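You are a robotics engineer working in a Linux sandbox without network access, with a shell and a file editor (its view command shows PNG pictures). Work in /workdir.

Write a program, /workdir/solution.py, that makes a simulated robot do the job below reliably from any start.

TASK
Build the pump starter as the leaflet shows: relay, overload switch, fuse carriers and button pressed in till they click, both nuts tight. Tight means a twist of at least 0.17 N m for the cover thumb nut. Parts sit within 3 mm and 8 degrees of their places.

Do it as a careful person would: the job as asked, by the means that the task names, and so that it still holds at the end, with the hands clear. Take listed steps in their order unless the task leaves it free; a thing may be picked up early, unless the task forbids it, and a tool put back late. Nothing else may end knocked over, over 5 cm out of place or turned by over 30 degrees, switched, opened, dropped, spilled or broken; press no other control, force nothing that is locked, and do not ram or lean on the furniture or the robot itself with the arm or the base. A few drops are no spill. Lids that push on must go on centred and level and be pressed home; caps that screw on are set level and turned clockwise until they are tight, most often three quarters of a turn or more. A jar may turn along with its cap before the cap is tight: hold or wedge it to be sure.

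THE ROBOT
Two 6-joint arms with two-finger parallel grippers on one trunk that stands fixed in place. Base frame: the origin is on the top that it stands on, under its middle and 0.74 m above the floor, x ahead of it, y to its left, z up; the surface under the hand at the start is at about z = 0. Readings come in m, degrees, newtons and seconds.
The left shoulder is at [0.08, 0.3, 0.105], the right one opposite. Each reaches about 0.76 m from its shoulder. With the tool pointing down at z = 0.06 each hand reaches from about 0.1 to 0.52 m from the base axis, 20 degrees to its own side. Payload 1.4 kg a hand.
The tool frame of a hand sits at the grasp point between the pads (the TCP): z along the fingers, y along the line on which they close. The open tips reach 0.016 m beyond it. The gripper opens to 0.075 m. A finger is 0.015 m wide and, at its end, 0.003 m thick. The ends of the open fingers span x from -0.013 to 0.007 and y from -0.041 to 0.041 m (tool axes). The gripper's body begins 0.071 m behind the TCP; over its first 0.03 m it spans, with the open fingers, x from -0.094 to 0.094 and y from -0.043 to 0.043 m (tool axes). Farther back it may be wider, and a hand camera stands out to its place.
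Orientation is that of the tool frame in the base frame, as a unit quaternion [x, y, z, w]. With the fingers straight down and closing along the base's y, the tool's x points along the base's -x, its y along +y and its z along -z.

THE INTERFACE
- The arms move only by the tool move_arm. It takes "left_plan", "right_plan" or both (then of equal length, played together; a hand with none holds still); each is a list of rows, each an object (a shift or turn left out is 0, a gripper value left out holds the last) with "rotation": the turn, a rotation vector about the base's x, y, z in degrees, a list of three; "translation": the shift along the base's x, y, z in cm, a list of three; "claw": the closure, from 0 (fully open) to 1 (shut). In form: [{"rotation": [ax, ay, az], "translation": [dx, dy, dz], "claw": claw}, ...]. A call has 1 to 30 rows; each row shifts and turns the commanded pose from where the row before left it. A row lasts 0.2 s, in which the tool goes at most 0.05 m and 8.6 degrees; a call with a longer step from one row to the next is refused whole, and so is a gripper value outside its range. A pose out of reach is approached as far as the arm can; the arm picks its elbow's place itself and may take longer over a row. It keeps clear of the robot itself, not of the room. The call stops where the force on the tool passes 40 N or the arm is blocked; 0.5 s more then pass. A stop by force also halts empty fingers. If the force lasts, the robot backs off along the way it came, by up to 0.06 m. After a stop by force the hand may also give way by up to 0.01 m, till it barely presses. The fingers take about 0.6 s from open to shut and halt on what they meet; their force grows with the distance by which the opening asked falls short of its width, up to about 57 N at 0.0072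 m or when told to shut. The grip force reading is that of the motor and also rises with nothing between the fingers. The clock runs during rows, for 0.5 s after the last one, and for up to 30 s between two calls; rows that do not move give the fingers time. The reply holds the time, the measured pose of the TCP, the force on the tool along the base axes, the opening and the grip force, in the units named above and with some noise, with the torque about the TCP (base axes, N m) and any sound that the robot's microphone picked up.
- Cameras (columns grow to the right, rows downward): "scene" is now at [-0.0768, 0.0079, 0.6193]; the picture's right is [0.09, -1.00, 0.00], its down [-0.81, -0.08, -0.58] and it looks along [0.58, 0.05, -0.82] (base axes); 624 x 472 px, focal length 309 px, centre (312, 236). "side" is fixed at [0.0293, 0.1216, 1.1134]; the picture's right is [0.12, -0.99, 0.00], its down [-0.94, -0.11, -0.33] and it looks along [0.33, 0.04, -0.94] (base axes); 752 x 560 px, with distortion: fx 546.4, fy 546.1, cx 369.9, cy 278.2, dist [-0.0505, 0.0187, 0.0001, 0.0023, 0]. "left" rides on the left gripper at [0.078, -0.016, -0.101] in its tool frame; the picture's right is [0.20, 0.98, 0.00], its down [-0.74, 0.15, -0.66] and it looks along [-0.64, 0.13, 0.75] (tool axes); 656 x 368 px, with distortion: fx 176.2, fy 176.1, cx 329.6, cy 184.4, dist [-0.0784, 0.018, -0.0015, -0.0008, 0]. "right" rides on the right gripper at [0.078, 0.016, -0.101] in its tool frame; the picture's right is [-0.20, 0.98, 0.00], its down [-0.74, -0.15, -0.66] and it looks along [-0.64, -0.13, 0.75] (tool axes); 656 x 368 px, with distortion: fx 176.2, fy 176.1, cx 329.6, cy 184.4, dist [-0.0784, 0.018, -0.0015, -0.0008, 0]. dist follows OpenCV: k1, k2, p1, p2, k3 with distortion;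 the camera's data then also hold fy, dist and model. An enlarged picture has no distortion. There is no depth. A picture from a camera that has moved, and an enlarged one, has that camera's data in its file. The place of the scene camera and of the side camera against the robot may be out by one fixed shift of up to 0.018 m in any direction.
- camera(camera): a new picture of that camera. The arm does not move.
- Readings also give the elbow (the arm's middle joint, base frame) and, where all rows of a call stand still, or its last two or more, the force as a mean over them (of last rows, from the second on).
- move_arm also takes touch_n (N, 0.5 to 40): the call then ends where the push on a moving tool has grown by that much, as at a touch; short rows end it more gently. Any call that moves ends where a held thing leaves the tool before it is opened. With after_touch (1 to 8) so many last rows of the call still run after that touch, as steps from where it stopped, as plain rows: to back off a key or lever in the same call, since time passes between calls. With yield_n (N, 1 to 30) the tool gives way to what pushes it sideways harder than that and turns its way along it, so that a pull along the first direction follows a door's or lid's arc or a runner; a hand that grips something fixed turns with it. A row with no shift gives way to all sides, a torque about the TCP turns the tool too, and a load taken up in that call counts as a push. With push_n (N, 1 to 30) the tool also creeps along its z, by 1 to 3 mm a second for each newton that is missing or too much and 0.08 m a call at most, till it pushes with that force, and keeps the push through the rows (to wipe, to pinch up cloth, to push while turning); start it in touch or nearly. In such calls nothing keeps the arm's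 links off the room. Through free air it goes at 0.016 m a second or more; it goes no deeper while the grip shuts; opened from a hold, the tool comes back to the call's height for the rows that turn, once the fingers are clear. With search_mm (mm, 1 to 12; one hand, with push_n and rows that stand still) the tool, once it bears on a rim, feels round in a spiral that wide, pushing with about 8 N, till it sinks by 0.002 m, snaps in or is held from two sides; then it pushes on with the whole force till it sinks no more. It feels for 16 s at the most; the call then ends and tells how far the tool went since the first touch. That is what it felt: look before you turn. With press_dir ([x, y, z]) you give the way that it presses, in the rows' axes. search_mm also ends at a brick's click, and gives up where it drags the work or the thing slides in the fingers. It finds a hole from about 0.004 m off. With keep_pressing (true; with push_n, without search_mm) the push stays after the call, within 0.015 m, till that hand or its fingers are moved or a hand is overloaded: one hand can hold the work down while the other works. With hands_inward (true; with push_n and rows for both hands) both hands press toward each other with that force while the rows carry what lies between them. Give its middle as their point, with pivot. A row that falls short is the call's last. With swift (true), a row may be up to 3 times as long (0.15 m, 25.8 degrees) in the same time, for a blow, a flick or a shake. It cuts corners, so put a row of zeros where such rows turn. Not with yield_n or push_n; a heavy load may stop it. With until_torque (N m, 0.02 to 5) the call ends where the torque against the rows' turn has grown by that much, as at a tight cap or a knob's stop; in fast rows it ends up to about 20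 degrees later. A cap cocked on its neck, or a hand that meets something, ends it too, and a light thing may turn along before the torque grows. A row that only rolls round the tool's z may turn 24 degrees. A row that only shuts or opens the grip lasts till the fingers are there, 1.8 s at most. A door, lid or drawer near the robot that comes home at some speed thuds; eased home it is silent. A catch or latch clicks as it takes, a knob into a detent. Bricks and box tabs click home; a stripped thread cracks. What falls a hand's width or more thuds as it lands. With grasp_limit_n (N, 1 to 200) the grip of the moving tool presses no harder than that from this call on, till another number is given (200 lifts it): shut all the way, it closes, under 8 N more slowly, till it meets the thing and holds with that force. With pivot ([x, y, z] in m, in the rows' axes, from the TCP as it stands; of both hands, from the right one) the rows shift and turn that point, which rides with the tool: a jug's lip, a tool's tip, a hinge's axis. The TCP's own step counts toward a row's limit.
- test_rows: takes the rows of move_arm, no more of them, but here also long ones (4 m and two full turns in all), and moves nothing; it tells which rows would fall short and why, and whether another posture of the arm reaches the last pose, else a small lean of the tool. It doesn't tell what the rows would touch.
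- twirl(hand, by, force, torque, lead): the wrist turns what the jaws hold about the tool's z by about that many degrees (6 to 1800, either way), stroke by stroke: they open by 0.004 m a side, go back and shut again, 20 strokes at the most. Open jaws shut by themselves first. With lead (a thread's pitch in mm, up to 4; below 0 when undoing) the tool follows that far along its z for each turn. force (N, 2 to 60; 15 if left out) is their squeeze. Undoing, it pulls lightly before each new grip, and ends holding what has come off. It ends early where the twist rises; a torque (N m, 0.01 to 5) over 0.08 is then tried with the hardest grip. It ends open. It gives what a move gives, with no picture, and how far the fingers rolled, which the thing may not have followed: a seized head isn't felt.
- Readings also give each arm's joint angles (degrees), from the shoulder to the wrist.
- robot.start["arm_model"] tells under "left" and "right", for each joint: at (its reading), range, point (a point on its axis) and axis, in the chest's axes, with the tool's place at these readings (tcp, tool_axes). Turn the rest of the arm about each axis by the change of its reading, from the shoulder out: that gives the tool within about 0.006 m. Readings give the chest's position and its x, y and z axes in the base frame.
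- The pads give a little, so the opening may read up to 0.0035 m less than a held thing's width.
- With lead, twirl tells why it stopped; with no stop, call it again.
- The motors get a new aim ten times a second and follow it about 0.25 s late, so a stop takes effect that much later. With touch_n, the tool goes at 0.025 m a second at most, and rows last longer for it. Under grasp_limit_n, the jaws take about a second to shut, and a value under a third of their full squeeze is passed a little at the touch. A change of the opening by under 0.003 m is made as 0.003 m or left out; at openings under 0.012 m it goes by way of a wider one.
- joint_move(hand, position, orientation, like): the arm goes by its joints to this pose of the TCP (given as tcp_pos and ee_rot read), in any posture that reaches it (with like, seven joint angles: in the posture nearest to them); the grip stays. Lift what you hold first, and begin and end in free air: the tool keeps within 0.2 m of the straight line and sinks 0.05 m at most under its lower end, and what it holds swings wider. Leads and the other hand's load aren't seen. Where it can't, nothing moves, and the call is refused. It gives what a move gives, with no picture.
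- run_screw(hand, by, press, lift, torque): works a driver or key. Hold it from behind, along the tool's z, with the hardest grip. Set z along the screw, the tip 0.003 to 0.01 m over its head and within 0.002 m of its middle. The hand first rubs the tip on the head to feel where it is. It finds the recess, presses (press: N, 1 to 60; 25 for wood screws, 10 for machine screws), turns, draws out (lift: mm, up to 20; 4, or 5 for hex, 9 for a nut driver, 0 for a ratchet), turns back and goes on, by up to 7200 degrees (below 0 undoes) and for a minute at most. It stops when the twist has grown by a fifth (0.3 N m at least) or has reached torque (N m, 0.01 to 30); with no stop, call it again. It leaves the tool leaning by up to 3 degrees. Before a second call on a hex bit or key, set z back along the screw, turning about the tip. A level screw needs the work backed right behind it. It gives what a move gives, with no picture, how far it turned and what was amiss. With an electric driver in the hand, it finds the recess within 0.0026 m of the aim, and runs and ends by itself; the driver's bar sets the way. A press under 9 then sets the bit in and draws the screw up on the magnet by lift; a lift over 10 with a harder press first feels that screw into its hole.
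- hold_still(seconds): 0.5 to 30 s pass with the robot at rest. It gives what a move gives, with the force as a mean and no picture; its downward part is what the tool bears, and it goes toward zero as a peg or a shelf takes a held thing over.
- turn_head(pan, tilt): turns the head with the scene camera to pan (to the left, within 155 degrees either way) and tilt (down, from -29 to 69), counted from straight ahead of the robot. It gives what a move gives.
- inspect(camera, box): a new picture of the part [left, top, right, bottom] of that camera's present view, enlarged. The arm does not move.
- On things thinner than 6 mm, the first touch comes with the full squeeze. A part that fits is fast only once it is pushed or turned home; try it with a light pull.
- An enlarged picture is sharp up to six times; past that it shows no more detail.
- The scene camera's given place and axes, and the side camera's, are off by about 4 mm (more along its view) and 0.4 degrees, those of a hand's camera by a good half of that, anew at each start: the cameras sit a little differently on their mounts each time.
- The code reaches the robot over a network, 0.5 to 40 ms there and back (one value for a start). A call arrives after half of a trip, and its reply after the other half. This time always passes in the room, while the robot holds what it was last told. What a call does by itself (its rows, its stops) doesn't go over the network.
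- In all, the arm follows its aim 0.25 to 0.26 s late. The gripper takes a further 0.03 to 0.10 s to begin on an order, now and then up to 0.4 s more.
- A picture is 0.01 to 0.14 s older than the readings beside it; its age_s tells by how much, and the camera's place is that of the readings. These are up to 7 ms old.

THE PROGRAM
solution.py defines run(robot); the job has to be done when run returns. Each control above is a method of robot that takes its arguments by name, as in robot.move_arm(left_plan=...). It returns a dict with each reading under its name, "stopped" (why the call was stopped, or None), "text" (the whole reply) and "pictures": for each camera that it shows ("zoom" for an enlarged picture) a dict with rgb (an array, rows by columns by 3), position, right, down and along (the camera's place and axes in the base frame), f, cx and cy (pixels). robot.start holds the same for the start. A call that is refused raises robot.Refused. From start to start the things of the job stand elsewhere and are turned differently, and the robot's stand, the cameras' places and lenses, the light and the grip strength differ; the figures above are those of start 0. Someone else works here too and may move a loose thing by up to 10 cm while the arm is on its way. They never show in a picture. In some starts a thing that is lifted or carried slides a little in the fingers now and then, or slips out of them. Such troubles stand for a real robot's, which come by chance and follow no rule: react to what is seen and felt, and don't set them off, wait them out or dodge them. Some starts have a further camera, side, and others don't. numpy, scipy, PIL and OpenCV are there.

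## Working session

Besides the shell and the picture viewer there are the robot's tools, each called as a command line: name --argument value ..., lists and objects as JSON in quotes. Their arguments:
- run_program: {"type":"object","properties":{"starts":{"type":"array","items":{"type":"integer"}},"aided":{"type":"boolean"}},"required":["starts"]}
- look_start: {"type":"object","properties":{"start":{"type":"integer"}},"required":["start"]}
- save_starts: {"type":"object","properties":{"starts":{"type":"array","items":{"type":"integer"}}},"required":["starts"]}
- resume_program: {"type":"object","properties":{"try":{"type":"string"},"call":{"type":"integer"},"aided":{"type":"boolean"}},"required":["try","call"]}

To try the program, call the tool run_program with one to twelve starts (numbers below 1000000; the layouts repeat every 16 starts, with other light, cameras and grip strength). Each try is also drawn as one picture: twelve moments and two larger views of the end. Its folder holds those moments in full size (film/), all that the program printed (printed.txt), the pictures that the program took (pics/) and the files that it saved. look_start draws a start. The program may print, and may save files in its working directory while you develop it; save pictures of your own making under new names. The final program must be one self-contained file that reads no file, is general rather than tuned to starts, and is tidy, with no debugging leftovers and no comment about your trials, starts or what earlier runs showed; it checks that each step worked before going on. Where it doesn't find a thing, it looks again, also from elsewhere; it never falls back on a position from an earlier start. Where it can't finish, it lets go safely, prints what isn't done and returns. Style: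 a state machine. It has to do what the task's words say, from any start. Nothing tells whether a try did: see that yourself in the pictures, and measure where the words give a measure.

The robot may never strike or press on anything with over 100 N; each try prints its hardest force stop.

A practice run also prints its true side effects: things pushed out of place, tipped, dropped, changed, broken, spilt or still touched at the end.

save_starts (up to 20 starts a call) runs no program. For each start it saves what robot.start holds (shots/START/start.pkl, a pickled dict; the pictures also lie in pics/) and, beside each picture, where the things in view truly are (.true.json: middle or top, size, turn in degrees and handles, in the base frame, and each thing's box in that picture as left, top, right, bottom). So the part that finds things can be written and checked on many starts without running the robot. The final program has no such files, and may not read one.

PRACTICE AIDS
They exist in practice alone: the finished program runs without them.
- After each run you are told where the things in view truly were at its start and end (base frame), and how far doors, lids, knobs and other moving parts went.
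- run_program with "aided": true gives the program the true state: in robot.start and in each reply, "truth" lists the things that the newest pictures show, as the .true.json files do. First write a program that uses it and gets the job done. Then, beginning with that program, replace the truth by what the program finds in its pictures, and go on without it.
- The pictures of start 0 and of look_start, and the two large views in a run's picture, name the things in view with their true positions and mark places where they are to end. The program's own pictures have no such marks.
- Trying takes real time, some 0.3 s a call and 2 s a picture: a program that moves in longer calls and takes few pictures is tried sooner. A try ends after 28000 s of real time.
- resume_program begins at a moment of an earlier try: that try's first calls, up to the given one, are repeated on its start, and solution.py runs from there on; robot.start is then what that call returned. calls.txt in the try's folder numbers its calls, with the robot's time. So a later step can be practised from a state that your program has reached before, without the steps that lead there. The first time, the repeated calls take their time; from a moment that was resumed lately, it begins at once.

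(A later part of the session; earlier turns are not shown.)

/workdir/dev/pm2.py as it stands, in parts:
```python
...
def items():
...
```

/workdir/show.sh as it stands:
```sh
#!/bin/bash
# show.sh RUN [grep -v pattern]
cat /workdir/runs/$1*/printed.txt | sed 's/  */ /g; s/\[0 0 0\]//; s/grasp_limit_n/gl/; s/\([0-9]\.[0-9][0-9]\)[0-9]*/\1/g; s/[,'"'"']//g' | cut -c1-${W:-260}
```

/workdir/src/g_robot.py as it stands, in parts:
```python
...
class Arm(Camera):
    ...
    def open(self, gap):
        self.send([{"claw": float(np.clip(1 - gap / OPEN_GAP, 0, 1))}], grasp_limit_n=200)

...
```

```bash
cd /workdir && cat src/f_search.py && cat dev/harness.py
```

```text
# --------------------------------------------------------------------------------------------
# Finding things in a picture
# --------------------------------------------------------------------------------------------

COLOUR_ANGLES = np.radians([245, 84, 62, 28])


def mat_tone(view):
    """The tone of the mat, which fills much of a whole picture."""
    tones = view.tones[::4, ::4].reshape(-1, 3)
    green = tones[(tones[:, 1] < -0.13) & (np.abs(tones[:, 2]) < 0.12)]
    return np.median(green, 0) if len(green) > 200 else tone(MAT)


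def hues(tones, mat):
    """Which of the hues each tone is nearest to."""
    table = np.vstack([mat[1:], mat[1:] + (-0.1, 0.07), mat[1:] * 0.15,
                       0.42 * np.c_[np.cos(COLOUR_ANGLES), np.sin(COLOUR_ANGLES)]])
    colour = tones[..., 1:] * 0.5 / np.maximum(norm(tones[..., 1:], axis=-1, keepdims=True), 0.5)
    found = (colour @ table.T - (table ** 2).sum(1) / 2).argmax(-1)
    return np.where((found == MAT_HUE) & (tones[..., 0] < mat[0] - 0.6), NO_HUE, found)


def pixel_grid(low, high, step):
    u, v = np.meshgrid(*(np.arange(a, b, step, dtype=np.float32) for a, b in zip(low, high)))
    return np.stack([u, v], -1)


def hue_picture(view, scene):
    """The hue of each pixel; -1 where a known thing is in the way."""
    found = hues(view.tones, view.mat)
    grid = pixel_grid((0, 0), view.size, 2)
    hidden = np.isfinite(view.render(grid.reshape(-1, 2), scene)[0]).reshape(grid.shape[:2])
    hidden = cv2.resize(cv2.dilate(hidden.astype(np.uint8), np.ones((2, 2))), None, fx=2, fy=2)
    found[hidden[:view.size[1], :view.size[0]] > 0] = -1
    return found


def from_above(view, image, height, outside):
    """A picture's values on a level grid over the bench, and the grid's points."""
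    flat = pixel_grid((-60, -840), (780, 840), 3)
    points = np.dstack([flat, np.full(flat.shape[:2], height)])
    pixels = view.project(points)
    values = cv2.remap(image.astype(np.float32), *np.float32(pixels).transpose(2, 0, 1), cv2.INTER_NEAREST)
    return np.where(view.shows(pixels, 1) & (view.depth(points) > 30), values, outside), points


def spots(view, hue_of, kind, most=5):
    """Places with a patch of the kind's hue and size, the likeliest first."""
    height, size = kind.patch
    like = hue_of == kind.hue
    if kind.hue == NO_HUE:
        like &= (view.tones[..., 0] > view.mat[0] + 0.1) == (kind is CAPACITOR)
    like, points = from_above(view, like, height, 0.0)
    score = cv2.GaussianBlur(like, (0, 0), size / 5) - cv2.GaussianBlur(like, (0, 0), size / 1.7)
    width = 2 * int(size / 3) + 1
    peaks = (score == cv2.dilate(score, np.ones((width, width)))) & (score > 0.1)
    return points[peaks][np.argsort(-score[peaks])][:most]


def agreement(view, kind, pose, others):
    """The share of a thing's picture that has the right hue; not a number if it is hidden.

    One face of a coloured thing may be lost in glare.
    """
    outline = view.project(apply(pose, kind.body.points))
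    low, high = np.maximum(outline.min(0), 0), np.minimum(outline.max(0), view.size)
    pixels = pixel_grid(low, high, max(1.0, (high - low).max() / 50)).reshape(-1, 2)
    if not len(pixels) or view.depth(pose[:3, 3]) < 30:
        return np.nan
    depth, colour = view.render(pixels, [(kind.body, pose)])
    own = (depth < view.render(pixels, others)[0]) & np.isfinite(colour[:, 0])
    if own.sum() < max(40, 0.2 * np.isfinite(depth).sum()):
        return np.nan
    right = hues(view.sample(pixels[own][None])[0], view.mat) == hues(tone(colour[own]), tone(MAT))
    faces = np.unique(colour[own, 1].round(), return_inverse=True)[1]
    rest = faces != np.bincount(faces, ~right).argmax()
    return max(right.mean(), 0.85 * right[rest].mean() if kind.hue != NO_HUE and rest.mean() > 0.12 else 0)


def matched(edges):
    """The share of edges that the picture has just where they are expected."""
    return assign(*edges.candidates(3), np.zeros(len(edges)), 1.0)[1].mean() if len(edges) else 0.0


def mark_evidence(view, kind, pose, others):
    """From -1 to 1, how surely the mark is at the top of this pose and not at its foot."""
    evidence = 0.0
    for sign, end in ((1, pose), (-1, pose @ rx(180))):
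        sight = view.pose[:3, 3] - apply(end, Z * kind.half[2])
        facing = 0.7 if kind is OVERLOAD else sight @ end[:3, 2] / norm(sight)
        breadth = facing * view.focal[0] / norm(sight)
        edges = Edges(view, kind.mark, end, others) if facing > 0.24 and breadth > 0.6 else ()
        if len(edges) > 5:
            evidence += sign * np.clip((matched(edges) - 0.45) / 0.25, -1, 1) * min(1, len(edges) / 25, breadth / 1.2)
    return np.clip(evidence, -1, 1)


def oriented(part, view, pose, others):
    """The pose, turned end for end if what has been seen of the part's mark says so."""
    if part.kind.marked:
        belief = part.belief + mark_evidence(view, part.kind, pose, others)
        part.belief = min(abs(belief), 1.4)
        return pose @ rx(180) if belief < 0 else pose
    return pose


def on_mat(pose, doubt=8.0):
    """The freedoms of a thing that lies on the mat."""
    return freedoms(shift(*pose[:3, 3]), (doubt, doubt, 0.7), (0, 0, doubt))


def judge(view, kind, found, others):
    """One number for how good a fit is; above 0.6 or so it is the thing."""
    score = found.score
    if kind is NUT and score:
        score = (score + matched(Edges(view, NUT_IN_SHADOW, found.pose, others))) / 2
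    return score * min(1.0, np.nan_to_num(agreement(view, kind, found.pose, others)) + 0.25)


def settled(kind, pose):
    """The pose in which a thing rests on the mat on the side that is lowest in this pose."""
    axis = np.abs(pose[2, :3]).argmax()
    up = pose[:3, axis] * np.sign(pose[2, axis])
    if kind.round and axis < 2:
        up = Z - pose[:3, 2] * pose[2, 2]
    return shift(z=kind.half[axis] - pose[2, 3]) @ aligned(pose, up, Z)


def squared(kind, grip):
    """The pose in the tool's frame that a thing takes when the pads close on it."""
    if kind.round or kind is COVER:
        grip = aligned(grip, grip[:3, 2], grip[:3, 2] * (1, 0, 1))
        return shift(y=-apply(grip, Z * kind.handle[1])[1]) @ grip
    axis = np.abs(grip[1, :3]).argmax()
    return shift(y=-grip[1, 3]) @ aligned(grip, grip[:3, axis], Y * np.sign(grip[1, axis]))


def refit(view, part, pose, twists, others, reach=4.0):
    """The merit and pose of a part that is within reach of a pose."""
    kind, scale = part.kind, view.focal[0] / view.depth(pose[:3, 3])
    found = fit([view], kind.outline, pose, twists, others, [int(scale * size) + 3 for size in (reach, reach / 3, 0)])
    if kind.marked and judge(view, kind, found, others) > 0.45:
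        pose = oriented(part, view, found.pose, others)
        if pose is not found.pose:
            found = fit([view], kind.outline, pose, twists, others, (4, 3))
    return judge(view, kind, found, others), found.pose


def recognise(view, kind, spot, others, rests):
    """The best way for a thing of this kind to lie near the spot: merit and pose."""
    scale = view.focal[0] / view.depth(spot)
    reach, guesses = int(scale * (10 + kind.radius / 5)), []
    for rest in rests:
        upright = abs(rest[2, 2]) > 0.9
        count = 1 if kind.round and upright else 36 if kind is HOUSING or not upright else 18
        for yaw in 10 * np.arange(count):
            pose = shift(*spot[:2]) @ rz(yaw) @ rest
            pixels, score = slide(view, kind.body, pose, reach, others)
            pose[:3, 3] = view.on_level([view.project(pose[:3, 3]) + pixels], pose[2, 3])[0]
            guesses.append((score, pose))
    best = 0.0, None
    for _, pose in sorted(guesses, key=lambda guess: -guess[0])[:5]:
        found = fit([view], kind.body, pose, on_mat(pose), others, (int(3 + scale * kind.radius / 9), 5, 3))
        for option in [found] + ([fit([view], kind.body, found.pose @ rx(180), on_mat(pose), others, (4, 3))]
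                                 if kind.marked else []):
            merit = judge(view, kind, option, others)
            if merit > best[0] and abs(option.pose[2, 2] - pose[2, 2]) < 0.5:
                best = merit, option.pose
    return best


def find_leaflet(view, hue_of, housing):
    """The leaflet's pose, from where its lower part stands out against the mat."""
    across = np.linspace(-195, 195, 9)
    paper = [(x, rise * 0.58, rise) for x in across for rise in (15, 60)]
    round_it = [(x, -15, 0) for x in across] + [(x, y, y * 1.7) for x in (-228, 228) for y in (3, 10, 20)]
    signs = np.r_[np.full(len(paper), -1), np.ones(len(round_it))]
    on_the_mat = np.where(hue_of < 0, 0, np.where(hue_of == MAT_HUE, 1, -1))
    places = np.insert(pixel_grid((-400, 60), (400, 500), 10).reshape(-1, 2), 2, 0, 1)
    best = 0.0, None
    for yaw in range(-45, 46, 3):
        pixels = view.project(apply(housing, places[:, None] + apply(rz(yaw), paper + round_it)))
        scores = (view.sample(pixels, on_the_mat.astype(np.float32)) * view.shows(pixels) * signs).mean(1)
        if scores.max() > best[0]:
            best = scores.max(), housing @ shift(*places[scores.argmax()]) @ rz(yaw)
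    return best
"""dev harness: logs calls, draws fits, pickles the job at every state for resume_program"""
import lib, io, re, traceback
from lib import *
class Spy:
    def __init__(s,robot,n=0):
        s._r=robot; s.start=robot.start; s.Refused=robot.Refused; s.n=n; s.t0=time.time(); s.job=None; s.verbose=True; s.meddle=None; s.last=None
    def __getattr__(s,name):
        f=getattr(s._r,name)
        def call(**k):
            if s.n>1400: raise SystemError('call cap')
            if s.meddle and name=='move_arm':
                r=s.meddle(s,k)
                if r: return r
            s.n+=1; r=f(**k); s.last=r
            if name in('camera','inspect'): return r
            side='left' if 'left_plan' in k or k.get('hand')=='left' else 'right'; rows=k.get(side+'_plan',[])
            tot=np.sum([x.get('translation',[0,0,0]) for x in rows],0)*10 if rows else ''
            opts={a:b for a,b in k.items() if 'plan' not in a and a!='press_dir'}
            snd=[l for l in r['text'].splitlines() if not re.match(r'(time|left|right|chest|head pan|stops so far|stopped in)',l)]
            print(' #%d %s%s n%d'%(s.n,'' if name=='move_arm' else name+' ',side[0],len(rows)),np.round(tot,1) if rows else '',[x['claw'] for x in rows if 'claw' in x][-1:] or '',opts or '','-> t%.0f'%r['time'],np.array(r[side+'_tcp_pos'])*1000,'F',r.get(side+'_mean force') or r[side+'_force'],'T',r[side+'_wrist_torque'],'g%.1f/%.0f'%(r[side+'_finger_gap']*1000,r[side+'_finger_force']),(r['stopped'] or '')[:110],' '.join(snd))
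            return r
        return call
def named():
    d={}
    for k,v in vars(lib).items():
        if isinstance(v,(Kind,Body)): d[k]=v
    d.update({'STEP%d'%i:s for i,s in enumerate(STEPS)}); return d
def dump(obj,path):
    ids={id(v):k for k,v in named().items()}
    class P(pickle.Pickler):
        def persistent_id(s,o): return 'robot' if isinstance(o,Spy) else ids.get(id(o))
    P(open(path,'wb')).dump(obj)
def undump(path,robot=None):
    d=named(); d['robot']=robot
    class U(pickle.Unpickler):
        def persistent_load(s,k): return d[k]
    o=U(open(path,'rb')).load()
    if isinstance(o,tuple):
        for t in o[0].bench.parts: t.__dict__.setdefault('tumbled',False)
        if o[0].transfer: o[0].transfer.__dict__.setdefault('spread',16.); o[0].transfer.__dict__.setdefault('slack',0.)
    return o
def slim(view):
    v=View.__new__(View); v.__dict__.update(view.__dict__); v.tones=v.colours=None; v.blurred={}; return v
def fat(v):
    v.colours=cv2.GaussianBlur(v.rgb.astype(np.float32),(0,0),0.8); v.tones=tone(v.colours); return v
class STUDK: outline=Body([lathe([(2.95,-8.4),(2.95,5.05)],(115,115,115)),lathe([(2.95,5.05),(2.45,5.55)],BLACK)],0.6,relief=0.0)
def watch(spy,keep=True):
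    os.makedirs('fits',exist_ok=True); cnt=[0]
    def note(name,view,kind,start,pose,merit,others,extra=''):
        cnt[0]+=1; tag='fits/%04d_%d_%s'%(spy.n,cnt[0]%10,name)
        print('      fit',tag[5:],'%.2f'%merit,six(inv(start)@pose),extra)
        cv2.imwrite(tag+'.jpg',draw(view,[(kind.body if kind is HOUSING else kind.outline,pose)],others))
        if keep: dump(dict(view=slim(view),kind=kind,start=start,pose=pose,merit=merit,others=[(b,p) for b,p in others if any(b is x for x in FINGERS.values())],
                      things=[(t.kind,t.pose) for t in spy.job.bench.standing() if t.known],arms=[(a.side,a.tool,a.gap,a.held and a.held.kind,a.grip) for a in spy.job.bench.arms]),tag+'.pkl')
    r0=lib.refit
    def refit(view,part,pose,twists,others,*a,**k):
        kind=part.kind; m,p=r0(view,part,pose,twists,others,*a,**k); note(kind.name[:5].strip(),view,kind,pose,p,m,others); return m,p
    lib.refit=refit
    s0=Bench.sight_stud
    def sight_stud(b,arm,seat):
        c0=arm.close_up; got=[]; t0=np.tanh; sc=[]
        def cu(*a): got.append(c0(*a)); return got[-1]
        arm.close_up=cu
        def th(x): y=t0(x); sc.append(y.mean(1).max()); return y
        np.tanh=th
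        try: r=s0(b,arm,seat)
        finally: del arm.close_up; np.tanh=t0
        note('stud',got[0],STUDK,seat,r,sc[-1],[]); return r
    Bench.sight_stud=sight_stud
    h0=Bench.landmark_in
    def landmark_in(b,view,*a,**k):
        f=h0(b,view,*a,**k); L=b.landmark; note('hous' if L is b.housing else 'lid',view,L.kind,L.pose,f.pose,f.score,view.among(b.scene(L)),f.count); return f
    Bench.landmark_in=landmark_in
def dropper(seed,chance,where='mat',kinds=None):
    rng=np.random.default_rng(seed); plan={}
    def meddle(s,k):
        job=s.job; arm=job.arm
        if not job.todo or not arm or not arm.held or len(k)!=1: return
        key=len(job.todo)
        if key not in plan: plan[key]=rng.random()<chance and (not kinds or arm.held.kind in kinds)
        rows=k[arm.side+'_plan'] if arm.side+'_plan' in k else []
        if not plan[key] or len(rows)<4: return
        P=(arm.tool@arm.grip)[:3,3]+np.cumsum([r.get('translation',[0,0,0]) for r in rows],0)*10
        H=apply(inv(job.bench.housing.pose),P); over=(abs(H[:,0])<125)&(abs(H[:,1])<90)
        far=(abs(H[:,0])>125+arm.held.kind.radius)|(abs(H[:,1])>90+arm.held.kind.radius)
        ok=np.flatnonzero((far if where=='mat' else over)&(P[:,2]>50))
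        if not len(ok): return
        i=rng.choice(ok); plan[key]=False; s.meddle=None
        print('  STAGED DROP',arm.held.kind.name,P[i].round(),H[i].round())
        s.move_arm(**{arm.side+'_plan':rows[:i+1]})
        s.move_arm(**{arm.side+'_plan':[{'claw':float(max(0,1-(arm.gap+8)/75))}]})
        r=dict(s.move_arm(**{arm.side+'_plan':[{'claw':1.0}]})); s.meddle=meddle
        r['stopped']='the held thing left the tool'; return r
    return meddle
def go(robot,resume=None,state=None,until=None,patch=None,keep=True,script=None,meddle=None):
    print(os.getcwd()); spy=Spy(robot); spy.meddle=meddle; os.makedirs('st',exist_ok=True)
    try:
        if resume:
            run,call=resume; f=sorted(glob.glob('/workdir/runs/%s*/st/%04d_*.pkl'%(run,call)))[-1]
            job,name=undump(f,spy); spy.n=call; name=state or name
            for a in job.bench.arms: a.__dict__.setdefault('drag',np.zeros(6)); a.__dict__.setdefault('grip_merit',0.0); a.__dict__.setdefault('clicked',False)
            for k_ in ('states','tries'): job.__dict__.setdefault(k_,0)
            for t in job.bench.parts: t.__dict__.setdefault('belief',0.0)
        else: job=Job(spy); name='survey'
        spy.job=job; watch(spy,keep); k=[0]
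        if patch: patch(job)
        for sname in STATES:
            def wrap(fn,sname):
                def w(self):
                    k[0]+=1
                    print('[%d] %.0fs %s'%(spy.n,time.time()-spy.t0,sname.upper()),self.todo and self.step.kind.name,
                          '%s cost %.0f final %s tilt %.0f'%(self.arm.side,self.transfer.cost,self.transfer.final,angle_between(self.transfer.grasp[:3,2],-Z)) if sname in('approach','present','set_down') else six(inv(self.transfer.target)@self.arm.tool@self.arm.grip) if sname in('aim','retry','seat','click','thread','release') else six(inv(self.transfer.target)@self.part.pose)[:3] if sname=='tighten' else '',flush=True)
                    dump((self,sname),'st/%04d_%03d.pkl'%(spy.n,k[0]))
                    if until and until(self,sname): return None
                    return fn(self)
                return w
            setattr(Job,sname,wrap(getattr(Job,sname),sname))
        script(job,spy) if script else job.run(getattr(job,name))
    except Exception: print(traceback.format_exc())
    print('END %.0fs calls %d'%(time.time()-spy.t0,spy.n)); print(' '*2500)
import glob
STATES=[n for n in 'survey calibrate choose look_round approach grip set_down present aim hook insert retry withdraw seat click thread tighten release check recover finish give_up let_go put_back tap take_out review'.split() if hasattr(Job,n)]
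```

```bash
cd /workdir && cat src/c_models.py
```

```text
# --------------------------------------------------------------------------------------------
# The things of the job
# --------------------------------------------------------------------------------------------

MAT_HUE, GREEN_HUE, NO_HUE, BLUE_HUE, YELLOW_HUE, ORANGE_HUE, RED_HUE = range(7)
GREY, FLOOR_GREY, DARK, BLACK = (175, 178, 180), (125, 126, 128), (62, 62, 68), (42, 42, 46)
STEEL, GOLD, BRASS, WHITE = (135, 140, 160), (235, 195, 90), (215, 175, 75), (220, 220, 222)
BLUE, YELLOW, GREEN = (45, 90, 200), (215, 175, 40), (60, 180, 90)
ORANGE, RED, HOLE = (235, 125, 45), (205, 50, 55), (8, 8, 8)

# The housing's frame: origin on the mat under its middle, x to the right, y to the back.
FLOOR, WALL_TOP, NOTCH_FLOOR, STUD_TOP = 12.3, 41.0, 20.5, 96.7
STUDS, NOTCHES, FRONT_WALL = (-67.0, 67.0), (-48.0, -14.0), -51.5
BEVEL, FILM = 0.95, 0.01
CORE = np.array([9.7, 0, -8.2])  # a lower corner of the piece of a grommet that fills the notch


def housing_solids():
    solids = [block((-105, 105), (-70.1, 70.1), (0, 8.1), STEEL),
              block((-77, 77), (-52, 52), (8, FLOOR), FLOOR_GREY, traced=False),
              block((-78, 78), (50, 53.05), (6, WALL_TOP), GREY),
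              block((-78, 78), (-53.05, -50), (6, NOTCH_FLOOR), GREY)]
    for span in ((-78, -58.1), (-37.9, -24.1), (-3.9, 78)):
        solids.append(block(span, (-53.05, -50), (NOTCH_FLOOR - 2, WALL_TOP), GREY))
    for side, stud in zip((-1, 1), STUDS):
        solids += [block((side * 75.05, side * 78), (-53.05, 53.05), (6, WALL_TOP), GREY),
                   lathe([(3.8, 12), (3.8, 76.5), (3.3, 77)], BRASS, (stud, 0), 16),
                   lathe([(2.9, 75), (2.9, STUD_TOP - 2.6), (1.5, STUD_TOP)], WHITE, (stud, 0), 16),
                   block((side * 78, side * 95), (-11, 11), (8, 14))]
        solids += [lathe([(6, 8), (6, 12)], None, (side * 96, y), 8) for y in (-61.5, 61.5)]

    def wall(thickness, top):
        return [(0, FLOOR), (0, top - 1.3), (0.7, top), (thickness, top), (thickness, FLOOR)]

    for x, y, half_x, half_y in ((2, 26, 11, 14), (44, 27, 9, 16), (18, -23, 7, 18), (48, -23, 7, 18)):
        solids += rim(oblong(x, y, half_x + 0.7, half_y + 0.7), wall(2.45, 21.7), FLOOR_GREY)
        solids += [block((x - half_x / 2, x + half_x / 2), (v - 2, v + 2), (FLOOR - FILM, FLOOR + 0.7), GOLD)
                   for v in (y - half_y / 2, y + half_y / 2)]
    solids += rim(oblong(-31, -17, 27.5, 8.5), wall(3, 20.9), GREY)
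    solids += rim(circle(-44, 25, 15.3), wall(3.2, 26.9), GREY)
    return solids


def case(half, colour):
    return block(*((-size, size) for size in half), colour, BEVEL)


def label(half_x, half_y, top):
    return block((-half_x, half_x), (-half_y, half_y), (top - FILM, top + 0.2), WHITE)


def terminal_solids():
    return [case((27, 8, 11), ORANGE)] + [lathe([(2.7, 11 - FILM), (2.7, 11.4)], STEEL, (x, 0), 12)
                                          for x in (-20, -10, 0, 10, 20)]


def capacitor_solids():
    return [lathe([(14, -27.3), (15.15, -26.15), (15.15, 26.15), (14, 27.3)], WHITE, sides=36),
            lathe([(15.15 + FILM, 8.6), (15.15 + FILM, 18.5)], BLUE, sides=36), lathe([(9, 27), (9, 34)], sides=8)]


def grommet_solids():
    cheeks = [block((-13, 13), (side * 2.05, side * 6.1), (-11.45, 11.45), BLACK, BEVEL) for side in (-1, 1)]
    return cheeks + [block((-CORE[0], CORE[0]), (-3.5, 3.5), (CORE[2], 11.4), BLACK, 0.6)]


def cover_solids():
    return [block((-78, 78), (-53, 53), (-20.2, 20), GREY, 0.4),
            lathe([(25.9, 0), (25.9, 20 + FILM)], YELLOW, sides=36),
            lathe([(17.9, 20), (17.9, 34.8), (16.9, 35.8)], GREY, sides=36),
            lathe([(5.8, 35.8 - FILM), (5.8, 43.3), (5.4, 43.7)], DARK, sides=16),
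            block((-35.1, 35.1), (-53 - FILM, 53 + FILM), (-12.7, 11.3), BLUE),
            *(lathe([(4, 0), (4, 20 + FILM)], HOLE, (stud, 0), 16) for stud in STUDS)]


def nut_solids():
    return [lathe([(11.77, -2.8), (11.77, 7.9), (11.17, 8.5)], BLACK, sides=36), lathe([(7.5, -8.5), (7.5, 0)], BLACK),
            lathe([(11.17, 0), (11.17, 8.5 + FILM)], (72, 72, 80), sides=36),
            lathe([(3.3, 0), (3.3, 8.5 + 2 * FILM)], HOLE, sides=16)]


def leaflet_solids():
    def sheet(low, high, colour):
        return Solid(apply(shift(z=3) @ rx(-30), list(itertools.product((-210, 210), (0, 6), (low, high)))), colour)

    return [sheet(0, 110, (200, 198, 185)), sheet(110, 302, None)]


class Kind:
    """A sort of thing. Its frame is upright, in the middle of its main piece of these half sizes.

    patch: the height and size of the patch of its hue by which it is spotted. marked: a label, a
    knob or screws tell its top. lying: it is laid out on its side. handle: the half sizes and the
    height of the piece to grip, of which the fingers take bite.
    """

    def __init__(self, name, solids, half, hue, round_=False, marked=False, lying=False, spacing=1.0,
                 patch=None, handle=None, bite=15.0, squeeze=45.0):
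        self.name, self.body, self.half = name, Body(solids, spacing), np.array(half, float)
        self.outline = Body(solids, 0.7 * spacing, relief=0.0)
        self.mark = marked and Body([Solid(solids[0].points, solids[0].colour, traced=False), *solids[1:]], relief=0.0)
        self.hue, self.round, self.marked, self.bite, self.squeeze = hue, round_, marked, bite, squeeze
        self.radius = norm(self.body.points, axis=1).max()
        self.cloud = self.body.cloud(2.5 * spacing + 0.5)
        self.patch = patch or (min(half) * 1.3, np.median(half))
        self.handle = handle or (half, 0.0)
        self.rests = [shift(z=half[2])]
        if self.radius < 50:
            self.rests += [shift(z=half[0]) @ ry(90), shift(z=half[2]) @ rx(180)]
            self.rests += [] if round_ else [shift(z=half[1]) @ rx(90)]
        self.laid_out = self.rests[lying]


HOUSING = Kind("housing", housing_solids(), (78, 53, 0), NO_HUE, spacing=2.0, patch=(25, 60))
LEAFLET = Kind("leaflet", leaflet_solids(), (210, 0, 0), NO_HUE, spacing=6.0)
TERMINAL = Kind("terminal block", terminal_solids(), (27, 8, 11), ORANGE_HUE, marked=True, bite=10.5)
RELAY = Kind("relay", [case((11, 14, 19), BLUE), label(7, 10, 19)], (11, 14, 19), BLUE_HUE,
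             marked=True, lying=True)
OVERLOAD = Kind("overload switch", [case((9, 16, 17), YELLOW),
                                    lathe([(4.4, 17 - FILM), (4.4, 21.7), (4, 22.1)], BLACK, sides=16)],
                (9, 16, 17), YELLOW_HUE, marked=True, lying=True)
FUSE = Kind("fuse carrier", [case((7, 18, 15), GREEN), label(3.1, 11.1, 15)], (7, 18, 15), GREEN_HUE,
            marked=True, lying=True, bite=14)
CAPACITOR = Kind("capacitor", capacitor_solids(), (15, 15, 27.3), NO_HUE, round_=True, patch=(40, 15), bite=19)
GROMMET = Kind("grommet", grommet_solids(), (13, 6, 11.5), NO_HUE, bite=12, squeeze=25)
COVER = Kind("cover", cover_solids(), (78, 53, 20), YELLOW_HUE, spacing=2.0, patch=(40, 24),
             handle=((17.9, 17.9, 7.9), 27.9), bite=12.3)
NUT = Kind("thumb nut", nut_solids(), (12, 12, 8.5), NO_HUE, round_=True, bite=11.5)
BUTTON = Kind("button", [lathe([(13, -8), (14, -7), (14, 6.3), (12, 8)], RED)], (14, 14, 8), RED_HUE,
              round_=True, bite=11)
NUT_IN_SHADOW = Body(nut_solids()[:2], 0.7, relief=0.0)
STUD_RING = 2.7, 5.3  # the radius of the dark ring under a stud's tip, and its height over the nut's seat


class Step:
    """One step of the leaflet: a kind of part and its seat in the housing's frame.

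    entry: how far it goes down from where it first meets its seat. lift: how high above the seat
    it is clear of what is round it. finish: the state that takes it from there.
    """

    def __init__(self, kind, place, entry, lift, finish):
        self.kind, self.entry, self.lift, self.finish = kind, entry, lift, finish
        self.seat = shift(*place) @ shift(z=kind.half[2])


COVER_TOP = 80.3
STEPS = [Step(TERMINAL, (-31, -17, FLOOR), 8.6, 36, "seat"),
         Step(RELAY, (2, 26, FLOOR), 9.4, 36, "click"),
         Step(OVERLOAD, (44, 27, FLOOR), 9.4, 36, "click"),
         Step(FUSE, (18, -23, FLOOR), 9.4, 36, "click"),
         Step(FUSE, (48, -23, FLOOR), 9.4, 36, "click"),
         Step(CAPACITOR, (-44, 25, FLOOR), 14.6, 36, "seat"),
         *(Step(GROMMET, (notch, FRONT_WALL, WALL_TOP - 23), 19.7, 36, "seat") for notch in NOTCHES),
         Step(COVER, (0, 0, COVER_TOP - 40), 18.5, 66, "seat"),
         *(Step(NUT, (stud, 0, COVER_TOP - 0.5), 15.2, 28, "thread") for stud in STUDS),
         Step(BUTTON, (0, 0, COVER_TOP + 15.8), 8.2, 25, "click")]


class Thing:
    """One thing on the bench. Its pose is where it was last seen; known says that this still holds.

    belief is how much speaks for its mark being at the top of that pose. tumbled says that it
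    may have fallen onto another side since.
    """

    def __init__(self, kind):
        self.kind, self.pose, self.known, self.fitted, self.belief = kind, None, False, False, 0.0
        self.tumbled = False

    def place(self, pose):
        self.pose, self.known, self.tumbled = pose, True, False

    def lose(self, tumbled=False):
        self.known, self.fitted, self.tumbled = False, False, self.tumbled or tumbled
```

```bash
cd /workdir && cat sum.sh ctx.sh ev.sh; grep -n "Setback\|STAGED\|isn't\|slipped" runs/040_start63/printed.txt | cut -c1-200
```

```text
#!/bin/bash
for d in /workdir/runs/$1_*; do echo "== $(basename $d): $(grep -c 'in place' $d/printed.txt) placed; $(grep END $d/printed.txt)"; grep -v '^ ' $d/printed.txt | grep -E 'Setback|Not done|slipped|put back|again|Error|Traceback' | cut -c1-150 | uniq -c; done
#!/bin/bash
# ctx.sh RUN 'text' before after [nth]
n=$(grep -n -- "$2" /workdir/runs/$1/printed.txt | sed -n "${5:-1}p" | cut -d: -f1)
W=${W:-170} /workdir/show.sh $1 | sed -n "$((n-$3)),$((n+$4))p" | sed 's/ T \[[^]]*\]//; s/stopped in//'
#!/bin/bash
# ev.sh RUN : compact list of insertion events
W=400 ./show.sh $1 | awk '/^ #/{last=$0; if ($0 ~ /heard/) print "      " $0; next} /RETRY|SEAT|CLICK|RELEASE|THREAD/{match(last,/F \[[^]]*\]/); print $0, substr(last,RSTART,RLENGTH)} /Setback|Not done|in place|END|slipped|put back|again|Error/{print}' | cut -c1-${W:-150}
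52:  STAGED DROP terminal block [448.  72.  85.] [-175.   71.   85.]
56:Setback: the left arm was stopped: the held thing left the tool
59:The terminal block has slipped out of the fingers.
159:Setback: the fingers missed the relay
239:Setback: the right hand doesn't get to where it was sent
312:Setback: no relay is in sight
414:  STAGED DROP overload switch [258. 152.  64.] [-255. -119.   64.]
418:Setback: the left arm was stopped: the held thing left the tool
421:The overload switch has slipped out of the fingers.
791:  STAGED DROP grommet [220. 161.  61.] [-265. -157.   61.]
795:Setback: the right arm was stopped: the held thing left the tool
798:The grommet has slipped out of the fingers.
1050:  STAGED DROP thumb nut [ 423. -284.  134.] [181.  45. 134.]
1054:Setback: the right arm was stopped: the held thing left the tool
1057:The thumb nut has slipped out of the fingers.
1271:  STAGED DROP button [ 371. -400.  100.] [297.  -8. 100.]
1275:Setback: the right arm was stopped: the held thing left the tool
1278:The button has slipped out of the fingers.
```

```bash
cd /workdir && W=150 ./ctx.sh 040_start63 'fingers missed' 25 165 | grep -v "^ #.*n[0-9]* \[.*\] .*claw" | awk '{print substr($0,1,150)}' | grep -v "fit .*hous" | head -150
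```

```text
 #137 r n10 [ 0.9 -0.5 -11.8] -> t264 [348.2 -68.3 50.9] F [3.3 1.7 1.2] g15.2/39 
[137] 475s SEAT terminal block [ 0.29 -0.45 1.74 0.1 0.1 0.01]
 #138 r n4 [ 0.8 -1.3 -6.1] -> t266 [348.9 -69.3 49.5] F [1.3 -0.3 5.0] g15.2/39 
[138] 477s RELEASE terminal block [ 0.39 -0.5 0.35 0.07 0.09 0.03]
 #139 r n2 [-0.4 0.2 7.8] -> t267 [349.2 -69.5 50.4] F [1.1 1.0 -0.1] g15.2/39 
 #140 r n1  [0.73] {gl: 200} -> t268 [349. -69.3 50.2] F [-1.24 -0.52 -1.01] g20.1/0 
[140] 478s CHECK terminal block 
 #141 r n4 [ 0.7 -0.9 24.3] -> t269 [348.3 -70.9 70.7] F [-0.1 0.4 -2.3] g20.1/0 
 fit 0143_1_termi 0.79 [-0.76 1.02 0.33 5.38 0.13 -0.66] 
The terminal block is in place.
[143] 482s CHOOSE relay 
[143] 490s APPROACH relay right cost 34 final False tilt 90
 #144 r n1  [0.41] {gl: 200} -> t276 [348.6 -70.8 71.6] F [-1.89 -0.17 -1.72] g44.0/0 
 #145 r n24 [115. 22.6 7.1] -> t282 [479.6 -39.1 82.4] F [-5.0 -3.2 -3.1] g44.0/0 
 fit 0148_2_relay 0.91 [-2.83 -0.82 1.6 0.18 -0.38 0. ] 
 fit 0148_3_capac 0.93 [-0.33 1.16 -0.02 0. 0. 0.16] 
[148] 506s GRIP relay 
 #149 r n2 [-16.8 -6.8 -27.7] -> t284 [449. -53.2 55.3] F [10.1 4.9 2.4] g44.0/0 
 #150 r n4 [ 13.1 6.6 -27.7] -> t285 [462.9 -41.5 37.6] F [0.3 1.1 2.5] g44.0/0 
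 #151 r n1 [-0.6 -4.2 -7.1] -> t286 [459.5 -47.7 23.5] F [-12.4 -7.2 -1.5] g44.0/0 
 #152 r n1 [3. 0.7 8.8] -> t286 [462.2 -50. 26.5] F [-1.3 -0.3 -0.4] g44.0/0 
 #153 r n1 [-2. 5.6 2.5] -> t287 [461. -47.2 26.7] F [-9.6 -5.5 -2.3] g44.0/0 
 #154 r n1 [2.3 0.4 2.4] -> t288 [464.6 -44.3 34. ] F [12.9 5.3 1.1] g44.0/0 
 #155 r n1  [1.0] {gl: 45.0} -> t290 [464.2 -45.4 34.9] F [1.58 0.58 0.55] g21.4/42 
Setback: the fingers missed the relay
[155] 515s RECOVER relay 
 #156 r n1  [0.56] {gl: 200} -> t290 [464.4 -45. 35.1] F [0.67 0.01 0.21] g33.2/0 
 #157 r n6 [ 0.7 -4. 52.3] -> t292 [475.1 -42.4 87.8] F [-7.2 -3.3 -3.0] g33.2/0 
[158] 521s CHOOSE relay 
[158] 530s APPROACH relay right cost 35 final False tilt 66
 #159 r n1  [0.41] {gl: 200} -> t299 [479.3 -40.7 88.7] F [3.28 1.47 0.89] g44.3/0 
 #160 r n4 [-21.3 -0.1 -0.9] -> t301 [444.8 -48.3 88.1] F [4.6 4.4 3.7] g44.3/0 
 fit 0163_4_relay 0.44 [-1.48 -0.02 1.92 0.73 0.13 0.29] 
[165] 548s CHOOSE relay 
[165] 548s LOOK_ROUND relay 
 #166 r n30 [-391.8 -571. 90.6] -> t309 [ 52.1 -620.1 175.4] F [1.4 3.7 -1.7] g44.3/0 
 #167 r n10 [-191.3 121.2 5.7] -> t312 [-140.6 -500.3 180.2] F [-1.9 -1.9 1.2] g44.3/0 
 #170 turn_head r n0 {pan: 31.5 tilt: 61.8} -> t315 [-140.5 -500.2 180.2] F [-1.0 -2.3 2.0] g44.3/0 
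 #174 turn_head r n0 {pan: -38.5 tilt: 61.8} -> t319 [-140.5 -500.1 180.2] F [-0.9 -2.2 -0.2] g44.3/0 
 #178 turn_head r n0 {pan: -3.5 tilt: 43.8} -> t322 [-140.5 -500. 180.2] F [-2.4 -2.4 1.8] g44.3/0 
 #182 turn_head r n0 {pan: -3.5 tilt: 68} -> t325 [-140.5 -499.9 180.2] F [-0.9 -2.2 1.4] g44.3/0 
 #186 l n30 [ 541.8 -371.1 -55.6] -> t334 [400. 126.6 131.1] F [0.9 0.3 1.0] g31.3/0 
 #187 l n8 [-167.4 -192.1 -11.9] -> t336 [232.3 -63. 121.3] F [-1.6 2.8 0.4] g31.3/0 
[189] 611s CHOOSE relay 
[189] 619s APPROACH relay right cost 24 final False tilt 46
 #190 r n1  [0.41] {gl: 200} -> t344 [-140.6 -499.8 180.1] F [-0.6 -1.22 0.53] g44.3/0 
 #191 l n30 [-213.4 667.1 51.5] -> t350 [ 21.3 600.4 170.6] F [1.9 -5.3 -4.4] g31.3/0 
 #192 l n8 [-160.7 -105.1 11.8] -> t353 [-140.2 496.8 181.3] F [1.1 0.6 -0.9] g31.3/0 
 #193 r n30 [637.5 207.4 -6.5] -> t360 [ 496. -289.9 175.8] F [-1.9 -1.1 -0.2] g44.3/0 
 #194 r n12 [-35.5 254.4 -83.5] -> t362 [459.6 -36.9 92. ] F [-0.4 -2.1 -0.6] g44.3/0 
 fit 0196_5_relay 0.44 [-3.32 -1.21 5.87 0. -0.09 -0.64] 
[199] 662s CHOOSE relay 
[199] 662s LOOK_ROUND relay 
 #200 r n30 [-374. -594.6 80.2] -> t373 [ 90.6 -631.7 170.1] F [-0.5 -2.4 0.1] g44.3/0 
 #201 r n12 [-224.5 133.3 10.3] -> t376 [-138.7 -499.5 180.6] F [-1.3 -1.7 1.5] g44.3/0 
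 #202 turn_head r n0 {pan: -3.5 tilt: 61.8} -> t377 [-138.7 -499.5 180.6] F [-1.3 -2.1 1.7] g44.3/0 
 #206 turn_head r n0 {pan: 31.5 tilt: 61.8} -> t380 [-138.7 -499.4 180.5] F [-0.6 -2.4 1.6] g44.3/0 
 #210 turn_head r n0 {pan: -38.5 tilt: 61.8} -> t384 [-138.7 -499.3 180.5] F [-0.4 -2.4 1.3] g44.3/0 
 #214 turn_head r n0 {pan: -3.5 tilt: 43.8} -> t387 [-138.7 -499.2 180.5] F [-1.1 -1.2 0.2] g44.3/0 
 #218 turn_head r n0 {pan: -3.5 tilt: 68} -> t390 [-138.6 -499.1 180.5] F [-1.2 -1.7 0.9] g44.3/0 
 #222 l n30 [ 456.6 -451.7 -8.5] -> t399 [314. 43.7 173.7] F [-0.2 1.2 -2.3] g31.3/0 
 #223 l n3 [-55.9 -52.3 0.5] -> t400 [259.1 -6.9 174. ] F [-2.4 7.2 -3.3] g31.3/0 
 #226 l n18 [ 23.9 53.4 -17.2] -> t407 [284.2 45.4 156.1] F [1.4 -1.5 1.0] g31.3/0 
 #229 l n9 [-50.8 -81.1 23.2] -> t411 [233.1 -36.5 177.5] F [1.1 -1.0 0.9] g31.3/0 
[231] 751s CHOOSE relay 
[231] 760s APPROACH relay right cost 24 final False tilt 46
 #232 r n1  [0.41] {gl: 200} -> t417 [-138.5 -498.6 180.4] F [-0.52 -1.11 0.78] g44.3/0 
 #233 l n30 [-280.6 610.2 -3.5] -> t424 [-46.7 574.9 176.6] F [3.0 -6.4 -6.1] g31.3/0 
 #234 l n5 [-93.2 -74. 8.7] -> t425 [-140. 499. 187.4] F [3.6 -3.4 -4.4] g31.3/0 
 #235 r n30 [639.6 208.5 -6.2] -> t432 [ 500. -289.8 175.3] F [-4.0 -2.1 -2.5] g44.3/0 
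 #236 r n12 [-36.3 257.2 -85.1] -> t435 [464.6 -32.2 90. ] F [-7.1 -9.7 -2.9] g44.3/0 
 fit 0238_6_relay 0.49 [ 9.94 4.84 -15.08 2.63 -0.36 -0.1 ] 
[241] 786s CHOOSE relay 
[241] 786s LOOK_ROUND relay 
 #242 r n30 [-378.8 -601. 82.4] -> t445 [ 86.5 -633.6 170.8] F [3.1 -8.0 3.3] g44.3/0 
 #243 r n12 [-224.8 135.3 9.9] -> t448 [-138.9 -498.8 180.9] F [2.9 1.8 -3.1] g44.3/0 
 #244 turn_head r n0 {pan: -3.5 tilt: 61.8} -> t449 [-138.7 -498.8 181. ] F [-0.1 -1.4 -0.7] g44.3/0 
 #248 turn_head r n0 {pan: 31.5 tilt: 61.8} -> t453 [-138.8 -498.8 181. ] F [0.2 -1.8 0.7] g44.3/0 
 #252 turn_head r n0 {pan: -38.5 tilt: 61.8} -> t456 [-138.8 -498.7 181.1] F [-0.4 -1.9 1.1] g44.3/0 
 #256 turn_head r n0 {pan: -3.5 tilt: 43.8} -> t459 [-138.8 -498.7 181.1] F [-0.1 -0.2 -0.5] g44.3/0 
 #260 turn_head r n0 {pan: -3.5 tilt: 68} -> t462 [-138.8 -498.6 181.2] F [0.5 -0.7 0.1] g44.3/0 
 #264 l n27 [ 448.9 -396.4 -39.2] -> t470 [308.8 103.4 147.3] F [-0.3 0.9 0.8] g31.3/0 
 #267 l n19 [ -43.4 -154.3 87.5] -> t476 [265.8 -49.8 231.8] F [0.3 -3.3 1.8] g31.3/0 
 #270 l n27 [ -44.3 94.5 -116. ] -> t484 [221.2 44.2 117.2] F [1.5 -0.8 0.8] g31.3/0 
[272] 879s CHOOSE relay 
[272] 883s APPROACH relay right cost 25 final False tilt 46
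 #273 r n1  [0.41] {gl: 200} -> t491 [-138.9 -498.1 181.4] F [-0.64 -0.78 0.05] g44.3/0 
 #274 l n28 [-362.1 455. 65.6] -> t497 [-140.4 500.3 182.7] F [2.9 -3.2 -3.5] g31.3/0 
 #275 r n30 [635. 234.5 -7.8] -> t504 [ 494.7 -262.9 174.2] F [-9.1 -5.1 -4.5] g44.3/0 
 #276 r n11 [-37.5 222.8 -84.1] -> t507 [458.6 -39.8 90.9] F [4.5 4.8 0.9] g44.3/0 
 fit 0278_7_relay 0.45 [-3.95 -1.48 6.72 -1.25 -0.14 -0.76] 
[280] 914s CHOOSE relay 
[280] 919s APPROACH relay right cost 35 final False tilt 108
 #281 r n1  [0.41] {gl: 200} -> t514 [459.2 -40.6 90.5] F [-0.15 -0.89 0.0] g44.3/0 
 #282 r n5 [ 18.3 -22.3 -3.9] -> t516 [478.4 -61.7 88.1] F [-5.1 -2.9 -1.5] g44.3/0 
 fit 0284_8_relay 0.78 [11.22 0.82 8.77 -0.46 -0.15 -1.6 ] 
 fit 0284_9_capac 0.16 [ 0.31 -1.13 0.39 0. 0. -2.3 ] 
[284] 928s GRIP relay 
 #285 r n3 [ 3.7 -0.4 -48.6] -> t517 [481. -63. 38.1] F [-6.5 -2.4 -0.1] g44.3/0 
 #286 r n4 [ -0.7 4.8 -21.3] -> t519 [482.2 -59.5 25.4] F [-0.9 -1.2 3.1] g44.3/0 
 #287 r n1 [ 0.1 -2. -6.4] -> t519 [481.8 -59. 25.6] F [6.9 6.3 7.1] g44.3/0 
 #288 r n1 [ 1.1 -4.3 -6.6] -> t520 [482.7 -61. 24.4] F [-4.8 -3.6 5.1] g44.3/0 
 #289 r n1 [-1.1 0.3 -5.8] -> t521 [482.7 -61. 23.8] F [-10.9 -3.8 5.4] g44.3/0 
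 #290 r n1 [-0.8 0.5 -5.3] -> t522 [481.8 -59. 23.4] F [-8.6 -5.0 9.1] g44.3/0 
Setback: the right hand doesnt get to where it was sent
[290] 934s RECOVER relay 
 #291 r n1  [0.40] {gl: 200} -> t523 [482.6 -60.5 23.7] F [-2.79 -1.25 9.77] g44.3/0 
 #292 r n7 [ 0.1 -1.6 56.8] -> t524 [480.2 -65.3 51. ] F [-3.8 -2.6 -0.4] g44.3/0 
[295] 940s CHOOSE relay 
[295] 944s APPROACH relay right cost 32 final False tilt 90
 #296 r n1  [0.28] {gl: 200} -> t530 [481.6 -65.5 51.9] F [-3.14 -1.2 -0.56] g54.2/0 
 #297 r n17 [ 1.6 -3.4 32.5] -> t534 [480.8 -68.8 82.9] F [-2.2 -0.8 -1.4] g54.2/0 
 fit 0299_0_relay 0.19 [ 2.7 1.75 0.08 -0.41 -0.01 -0.02] 
[301] 957s CHOOSE relay 
[301] 965s APPROACH relay right cost 32 final False tilt 102
 #302 r n1  [0.41] {gl: 200} -> t542 [481.3 -68.8 83.1] F [0.49 0.32 0.09] g44.3/0 
 #303 r n17 [-15. 27.6 2.4] -> t547 [468.8 -42.9 85.6] F [-0.1 0.3 1.6] g44.3/0 
 fit 0306_1_relay 0.36 [-0.75 0.17 0.04 1.95 -0.01 -0.67] 
[308] 979s CHOOSE relay 
[308] 979s LOOK_ROUND relay 
 #309 r n30 [-372.2 -584.5 122.9] -> t556 [ 95.1 -626.9 206.6] F [1.1 -5.7 4.3] g44.3/0 
 #310 r n11 [-236.1 128.1 -25.9] -> t558 [-142.6 -499.7 181.3] F [-2.4 -3.4 2.7] g44.3/0 
 #311 turn_head r n0 {pan: -3.5 tilt: 61.8} -> t559 [-142.3 -499.6 181.4] F [-0.9 -1.5 1.3] g44.3/0 
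 #315 turn_head r n0 {pan: 31.5 tilt: 61.8} -> t562 [-142.3 -499.6 181.4] F [-1.0 -1.8 0.8] g44.3/0 
 #319 turn_head r n0 {pan: -38.5 tilt: 61.8} -> t566 [-142.3 -499.5 181.4] F [0.3 -0.5 0.9] g44.3/0 
 #323 turn_head r n0 {pan: -3.5 tilt: 43.8} -> t570 [-142.2 -499.5 181.4] F [-0.9 -1.0 0.4] g44.3/0 
 #327 turn_head r n0 {pan: -3.5 tilt: 68} -> t573 [-142.2 -499.4 181.4] F [-0.5 -0.9 0.8] g44.3/0 
 #331 l n29 [ 522.8 -388.3 12.7] -> t581 [380.8 112.6 196. ] F [-1.9 0.4 -1.4] g31.3/0 
 #334 l n16 [-123.3 -32.4 -77.9] -> t587 [257.3 78.9 116.7] F [0.5 -2.2 0.3] g31.3/0 
[336] 1042s CHOOSE relay 
[336] 1048s APPROACH relay left cost 30 final False tilt 46
 #337 l n1  [0.50] {gl: 200} -> t596 [257.2 78.8 116.5] F [0.72 -2.8 0.82] g37.2/0 
 #338 l n29 [ 215.4 -131.4 -46.1] -> t603 [472.4 -52.7 75.4] F [4.7 -5.1 2.3] g37.2/0 
 fit 0340_2_relay 0.42 [ 0.73 -3.27 -1.66 -9.99 0.98 -0.18] 
[343] 1067s CHOOSE relay 
[343] 1067s LOOK_ROUND relay 
 #344 l n30 [-342.9 717.3 67.3] -> t613 [130.2 665.9 135.8] F [-0.4 -0.5 -3.7] g37.2/0 
 #345 l n15 [-268.5 -166.3 40.2] -> t616 [-138.4 499.6 176.3] F [-0.4 0.1 0.1] g37.2/0 
 #346 turn_head r n0 {pan: -3.5 tilt: 61.8} -> t617 [-142.1 -499.2 181.3] F [-0.2 -0.5 0.4] g44.3/0 
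 #350 turn_head r n0 {pan: 31.5 tilt: 61.8} -> t620 [-142.1 -499.2 181.3] F [0.1 -0.7 0.3] g44.3/0 
 #354 turn_head r n0 {pan: -38.5 tilt: 61.8} -> t624 [-142.1 -499.1 181.3] F [-0.8 -2.2 -0.1] g44.3/0 
 #358 turn_head r n0 {pan: -3.5 tilt: 43.8} -> t628 [-142.1 -499.1 181.3] F [0.7 -0.7 0.4] g44.3/0 
 #362 turn_head r n0 {pan: -3.5 tilt: 68} -> t630 [-142.1 -499.1 181.4] F [-0.2 -0.5 0.2] g44.3/0 
 #366 l n30 [ 538.7 -395. -19.1] -> t639 [399.3 104.6 157.8] F [-6.0 2.3 -3.3] g37.2/0 
 #367 l n4 [-60.9 -95. -1.6] -> t640 [339.6 8. 158.4] F [0.8 0.9 -0.2] g37.2/0 
 #370 l n20 [-80.7 24.2 -25.7] -> t647 [259.2 33.3 131.4] F [0.7 -2.1 0.8] g37.2/0 
 #373 l n29 [-51. 7.9 18.9] -> t655 [206.5 41.1 151.7] F [1.5 -1.3 2.3] g37.2/0 
[375] 1153s CHOOSE relay 
[375] 1162s APPROACH relay right cost 31 final False tilt 78
 #376 r n1  [0.41] {gl: 200} -> t662 [-142. -498.9 181.5] F [-0.37 -0.32 0.11] g44.3/0 
```

```bash
cd /workdir && grep -h -B1 "The grommet is in place" runs/040_start*/printed.txt runs/03[0-7]_start*/printed.txt | grep "fit .*grom" | awk '{print $3,$4,$5,$6,$7,$8}' | tr -d '[' | awk '{printf "%s:%s ", $1,$4}' | fold -w 200; echo; echo 61:; grep -B1 "The grommet is in place" runs/040_start61/printed.txt; grep "RELEASE grom" runs/040_start61/printed.txt; echo; grep -h "RELEASE grom" runs/040_start*/printed.txt runs/03[0-7]_start*/printed.txt | sed 's/.*grommet *\[//' | awk '{printf "%s ", $3}' | fold -w 200
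```

```text
0.64:0.93 0.41:-0.22 0.62:0.09 0.58:0.31 0.75:0.19 0.55:2.03 0.90:1.56 0.74:0.93 0.50:0.64 0.51:1.4 0.60:2.25 0.58:-1.06 0.55:0.56 0.36:0.33 0.58:-0.64 0.49:0.01 0.51:0.09 0.64:0.74 0.64:0.52 0.50:0.0
8 0.62:2.41 0.53:1.06 0.72:1.39 0.61:-0.54 0.59:0.38 0.67:-0.71 0.62:-0.21 0.54:0.45 0.58:0.25 0.54:0.48 0.58:-0.64 0.43:1.32 0.71:1.39 0.52:-0.13 0.73:1.12 0.52:0.81 0.41:-0.44 0.43:-1.46 0.66:0.51 0
.49:1.88 0.79:0.81 0.55:0.04 0.53:-0.18 0.57:0.6 0.53:-0.6 0.35:2.01 0.63:0.3 0.67:0.24 0.68:0.56 0.56:-0.3 0.71:1.15 0.76:0.37 0.58:-1.01 0.66:-0.74 0.83:1.14 0.72:-0.21 0.63:1.07 0.66:0.82 0.59:-0.0
6 0.58:-0.6 0.60:-0.85 0.48:-1.4 0.69:0.66 0.54:0.29 0.62:-0.26 0.55:0.93 0.55:-0.08 0.57:0.08 0.67:0.32 0.56:0.14 
61:
      fit 0403_7_gromm 0.75 [ 0.16 -0.43  0.19  0.31 -0.36 -0.06] 
The grommet is in place.
--
      fit 0546_1_gromm 0.55 [ 0.37 -0.27  2.03  0.88 -1.48 -0.  ] 
The grommet is in place.
[398] 1157s RELEASE grommet [-0.02  1.26  0.66  0.09  0.01 -0.34]
[541] 1491s RELEASE grommet [-0.12 -1.46  2.34 -0.65 -0.92  0.08]

0.61 0.12 -0.35 -0.9 0.66 2.34 0.95 0.29 -0.82 0.06 -1.1 -0.04 0.73 -0.53 -1.48 0.64 0.2 0.88 0.2 -0.83 1.08 -0.47 1.16 -0.59 -0.59 -0.55 0.08 1.15 -0.47 1.58 -1.14 -0.22 0.97 0.23 0.86 0.91 -0.68 0.0
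8 0.12 0.24 -0.04 0.27 -0.38 0.62 -0.21 0.09 0.01 0.18 0.35 0.53 -1.19 1.63 0.27 0.38 0.96 0.22 1.38 0.67 -0.07 -0.09 0.14 -0.39 0.82 -0.68 -0.81 0.53 -0.54 -0.05 -0.42 0.23 
```

```bash
cd /workdir && python - <<'P'
import glob,re,collections,numpy as np
D=collections.defaultdict(list)
for f in sorted(glob.glob('runs/040_start*/printed.txt')+glob.glob('runs/03[0-7]_start*/printed.txt')):
    L=open(f).read().splitlines()
    for i,l in enumerate(L):
        m=re.match(r"The (.*) (is in place|isn't down)",l)
        if m and 'fit' in L[i-1]:
            v=re.findall(r'-?\d+\.\d*',L[i-1].split(None,2)[2]); v=list(map(float,v))
            D[m.group(1)].append((v[0],v[3],np.hypot(v[4],v[5]),m.group(2)!='is in place',f.split('/')[1]))
for k,v in D.items():
    a=np.array([x[:3] for x in v]); s=a[:,0]>0.55
    print(k,len(v),'sure',s.sum(),'z pct',np.percentile(a[s,1],[0,5,50,95,100]).round(2),'tilt',np.percentile(a[s,2],[50,95,100]).round(1),[(x[4],x[1],round(x[2],1)) for x in v if x[3]])
P
```

```text
terminal block 44 sure 44 z pct [-0.47 -0.32  0.29  0.92  1.11] tilt [3.7 5.1 5.4] []
relay 41 sure 41 z pct [0.29 0.49 1.03 1.61 2.5 ] tilt [1.9 2.7 2.9] []
overload switch 39 sure 39 z pct [-1.28 -1.15  0.68  2.12  2.55] tilt [1.6 2.5 3.4] [('040_start64', 2.55, np.float64(1.6))]
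fuse carrier 75 sure 75 z pct [-1.25 -0.55  0.66  1.74  3.49] tilt [2.8 4.9 9.6] [('031_start22', 0.28, np.float64(6.6)), ('031_start22', 3.49, np.float64(9.6)), ('040_start62', 2.55, np.float64(0.5))]
capacitor 35 sure 35 z pct [-0.82  0.86  1.42  1.86  2.03] tilt [0.4 0.6 0.8] []
grommet 70 sure 44 z pct [-1.06 -0.83  0.32  1.53  2.41] tilt [0.8 1.5 2.3] []
cover 35 sure 35 z pct [-0.26  0.65  1.19  1.76  2.27] tilt [0.5 1.2 1.4] []
thumb nut 68 sure 59 z pct [-2.43 -2.21  0.33  1.06  1.18] tilt [2.3 2.9 3.3] []
button 33 sure 33 z pct [-1.61 -1.47 -0.91 -0.38 -0.35] tilt [0.5 2.4 3.4] []
```

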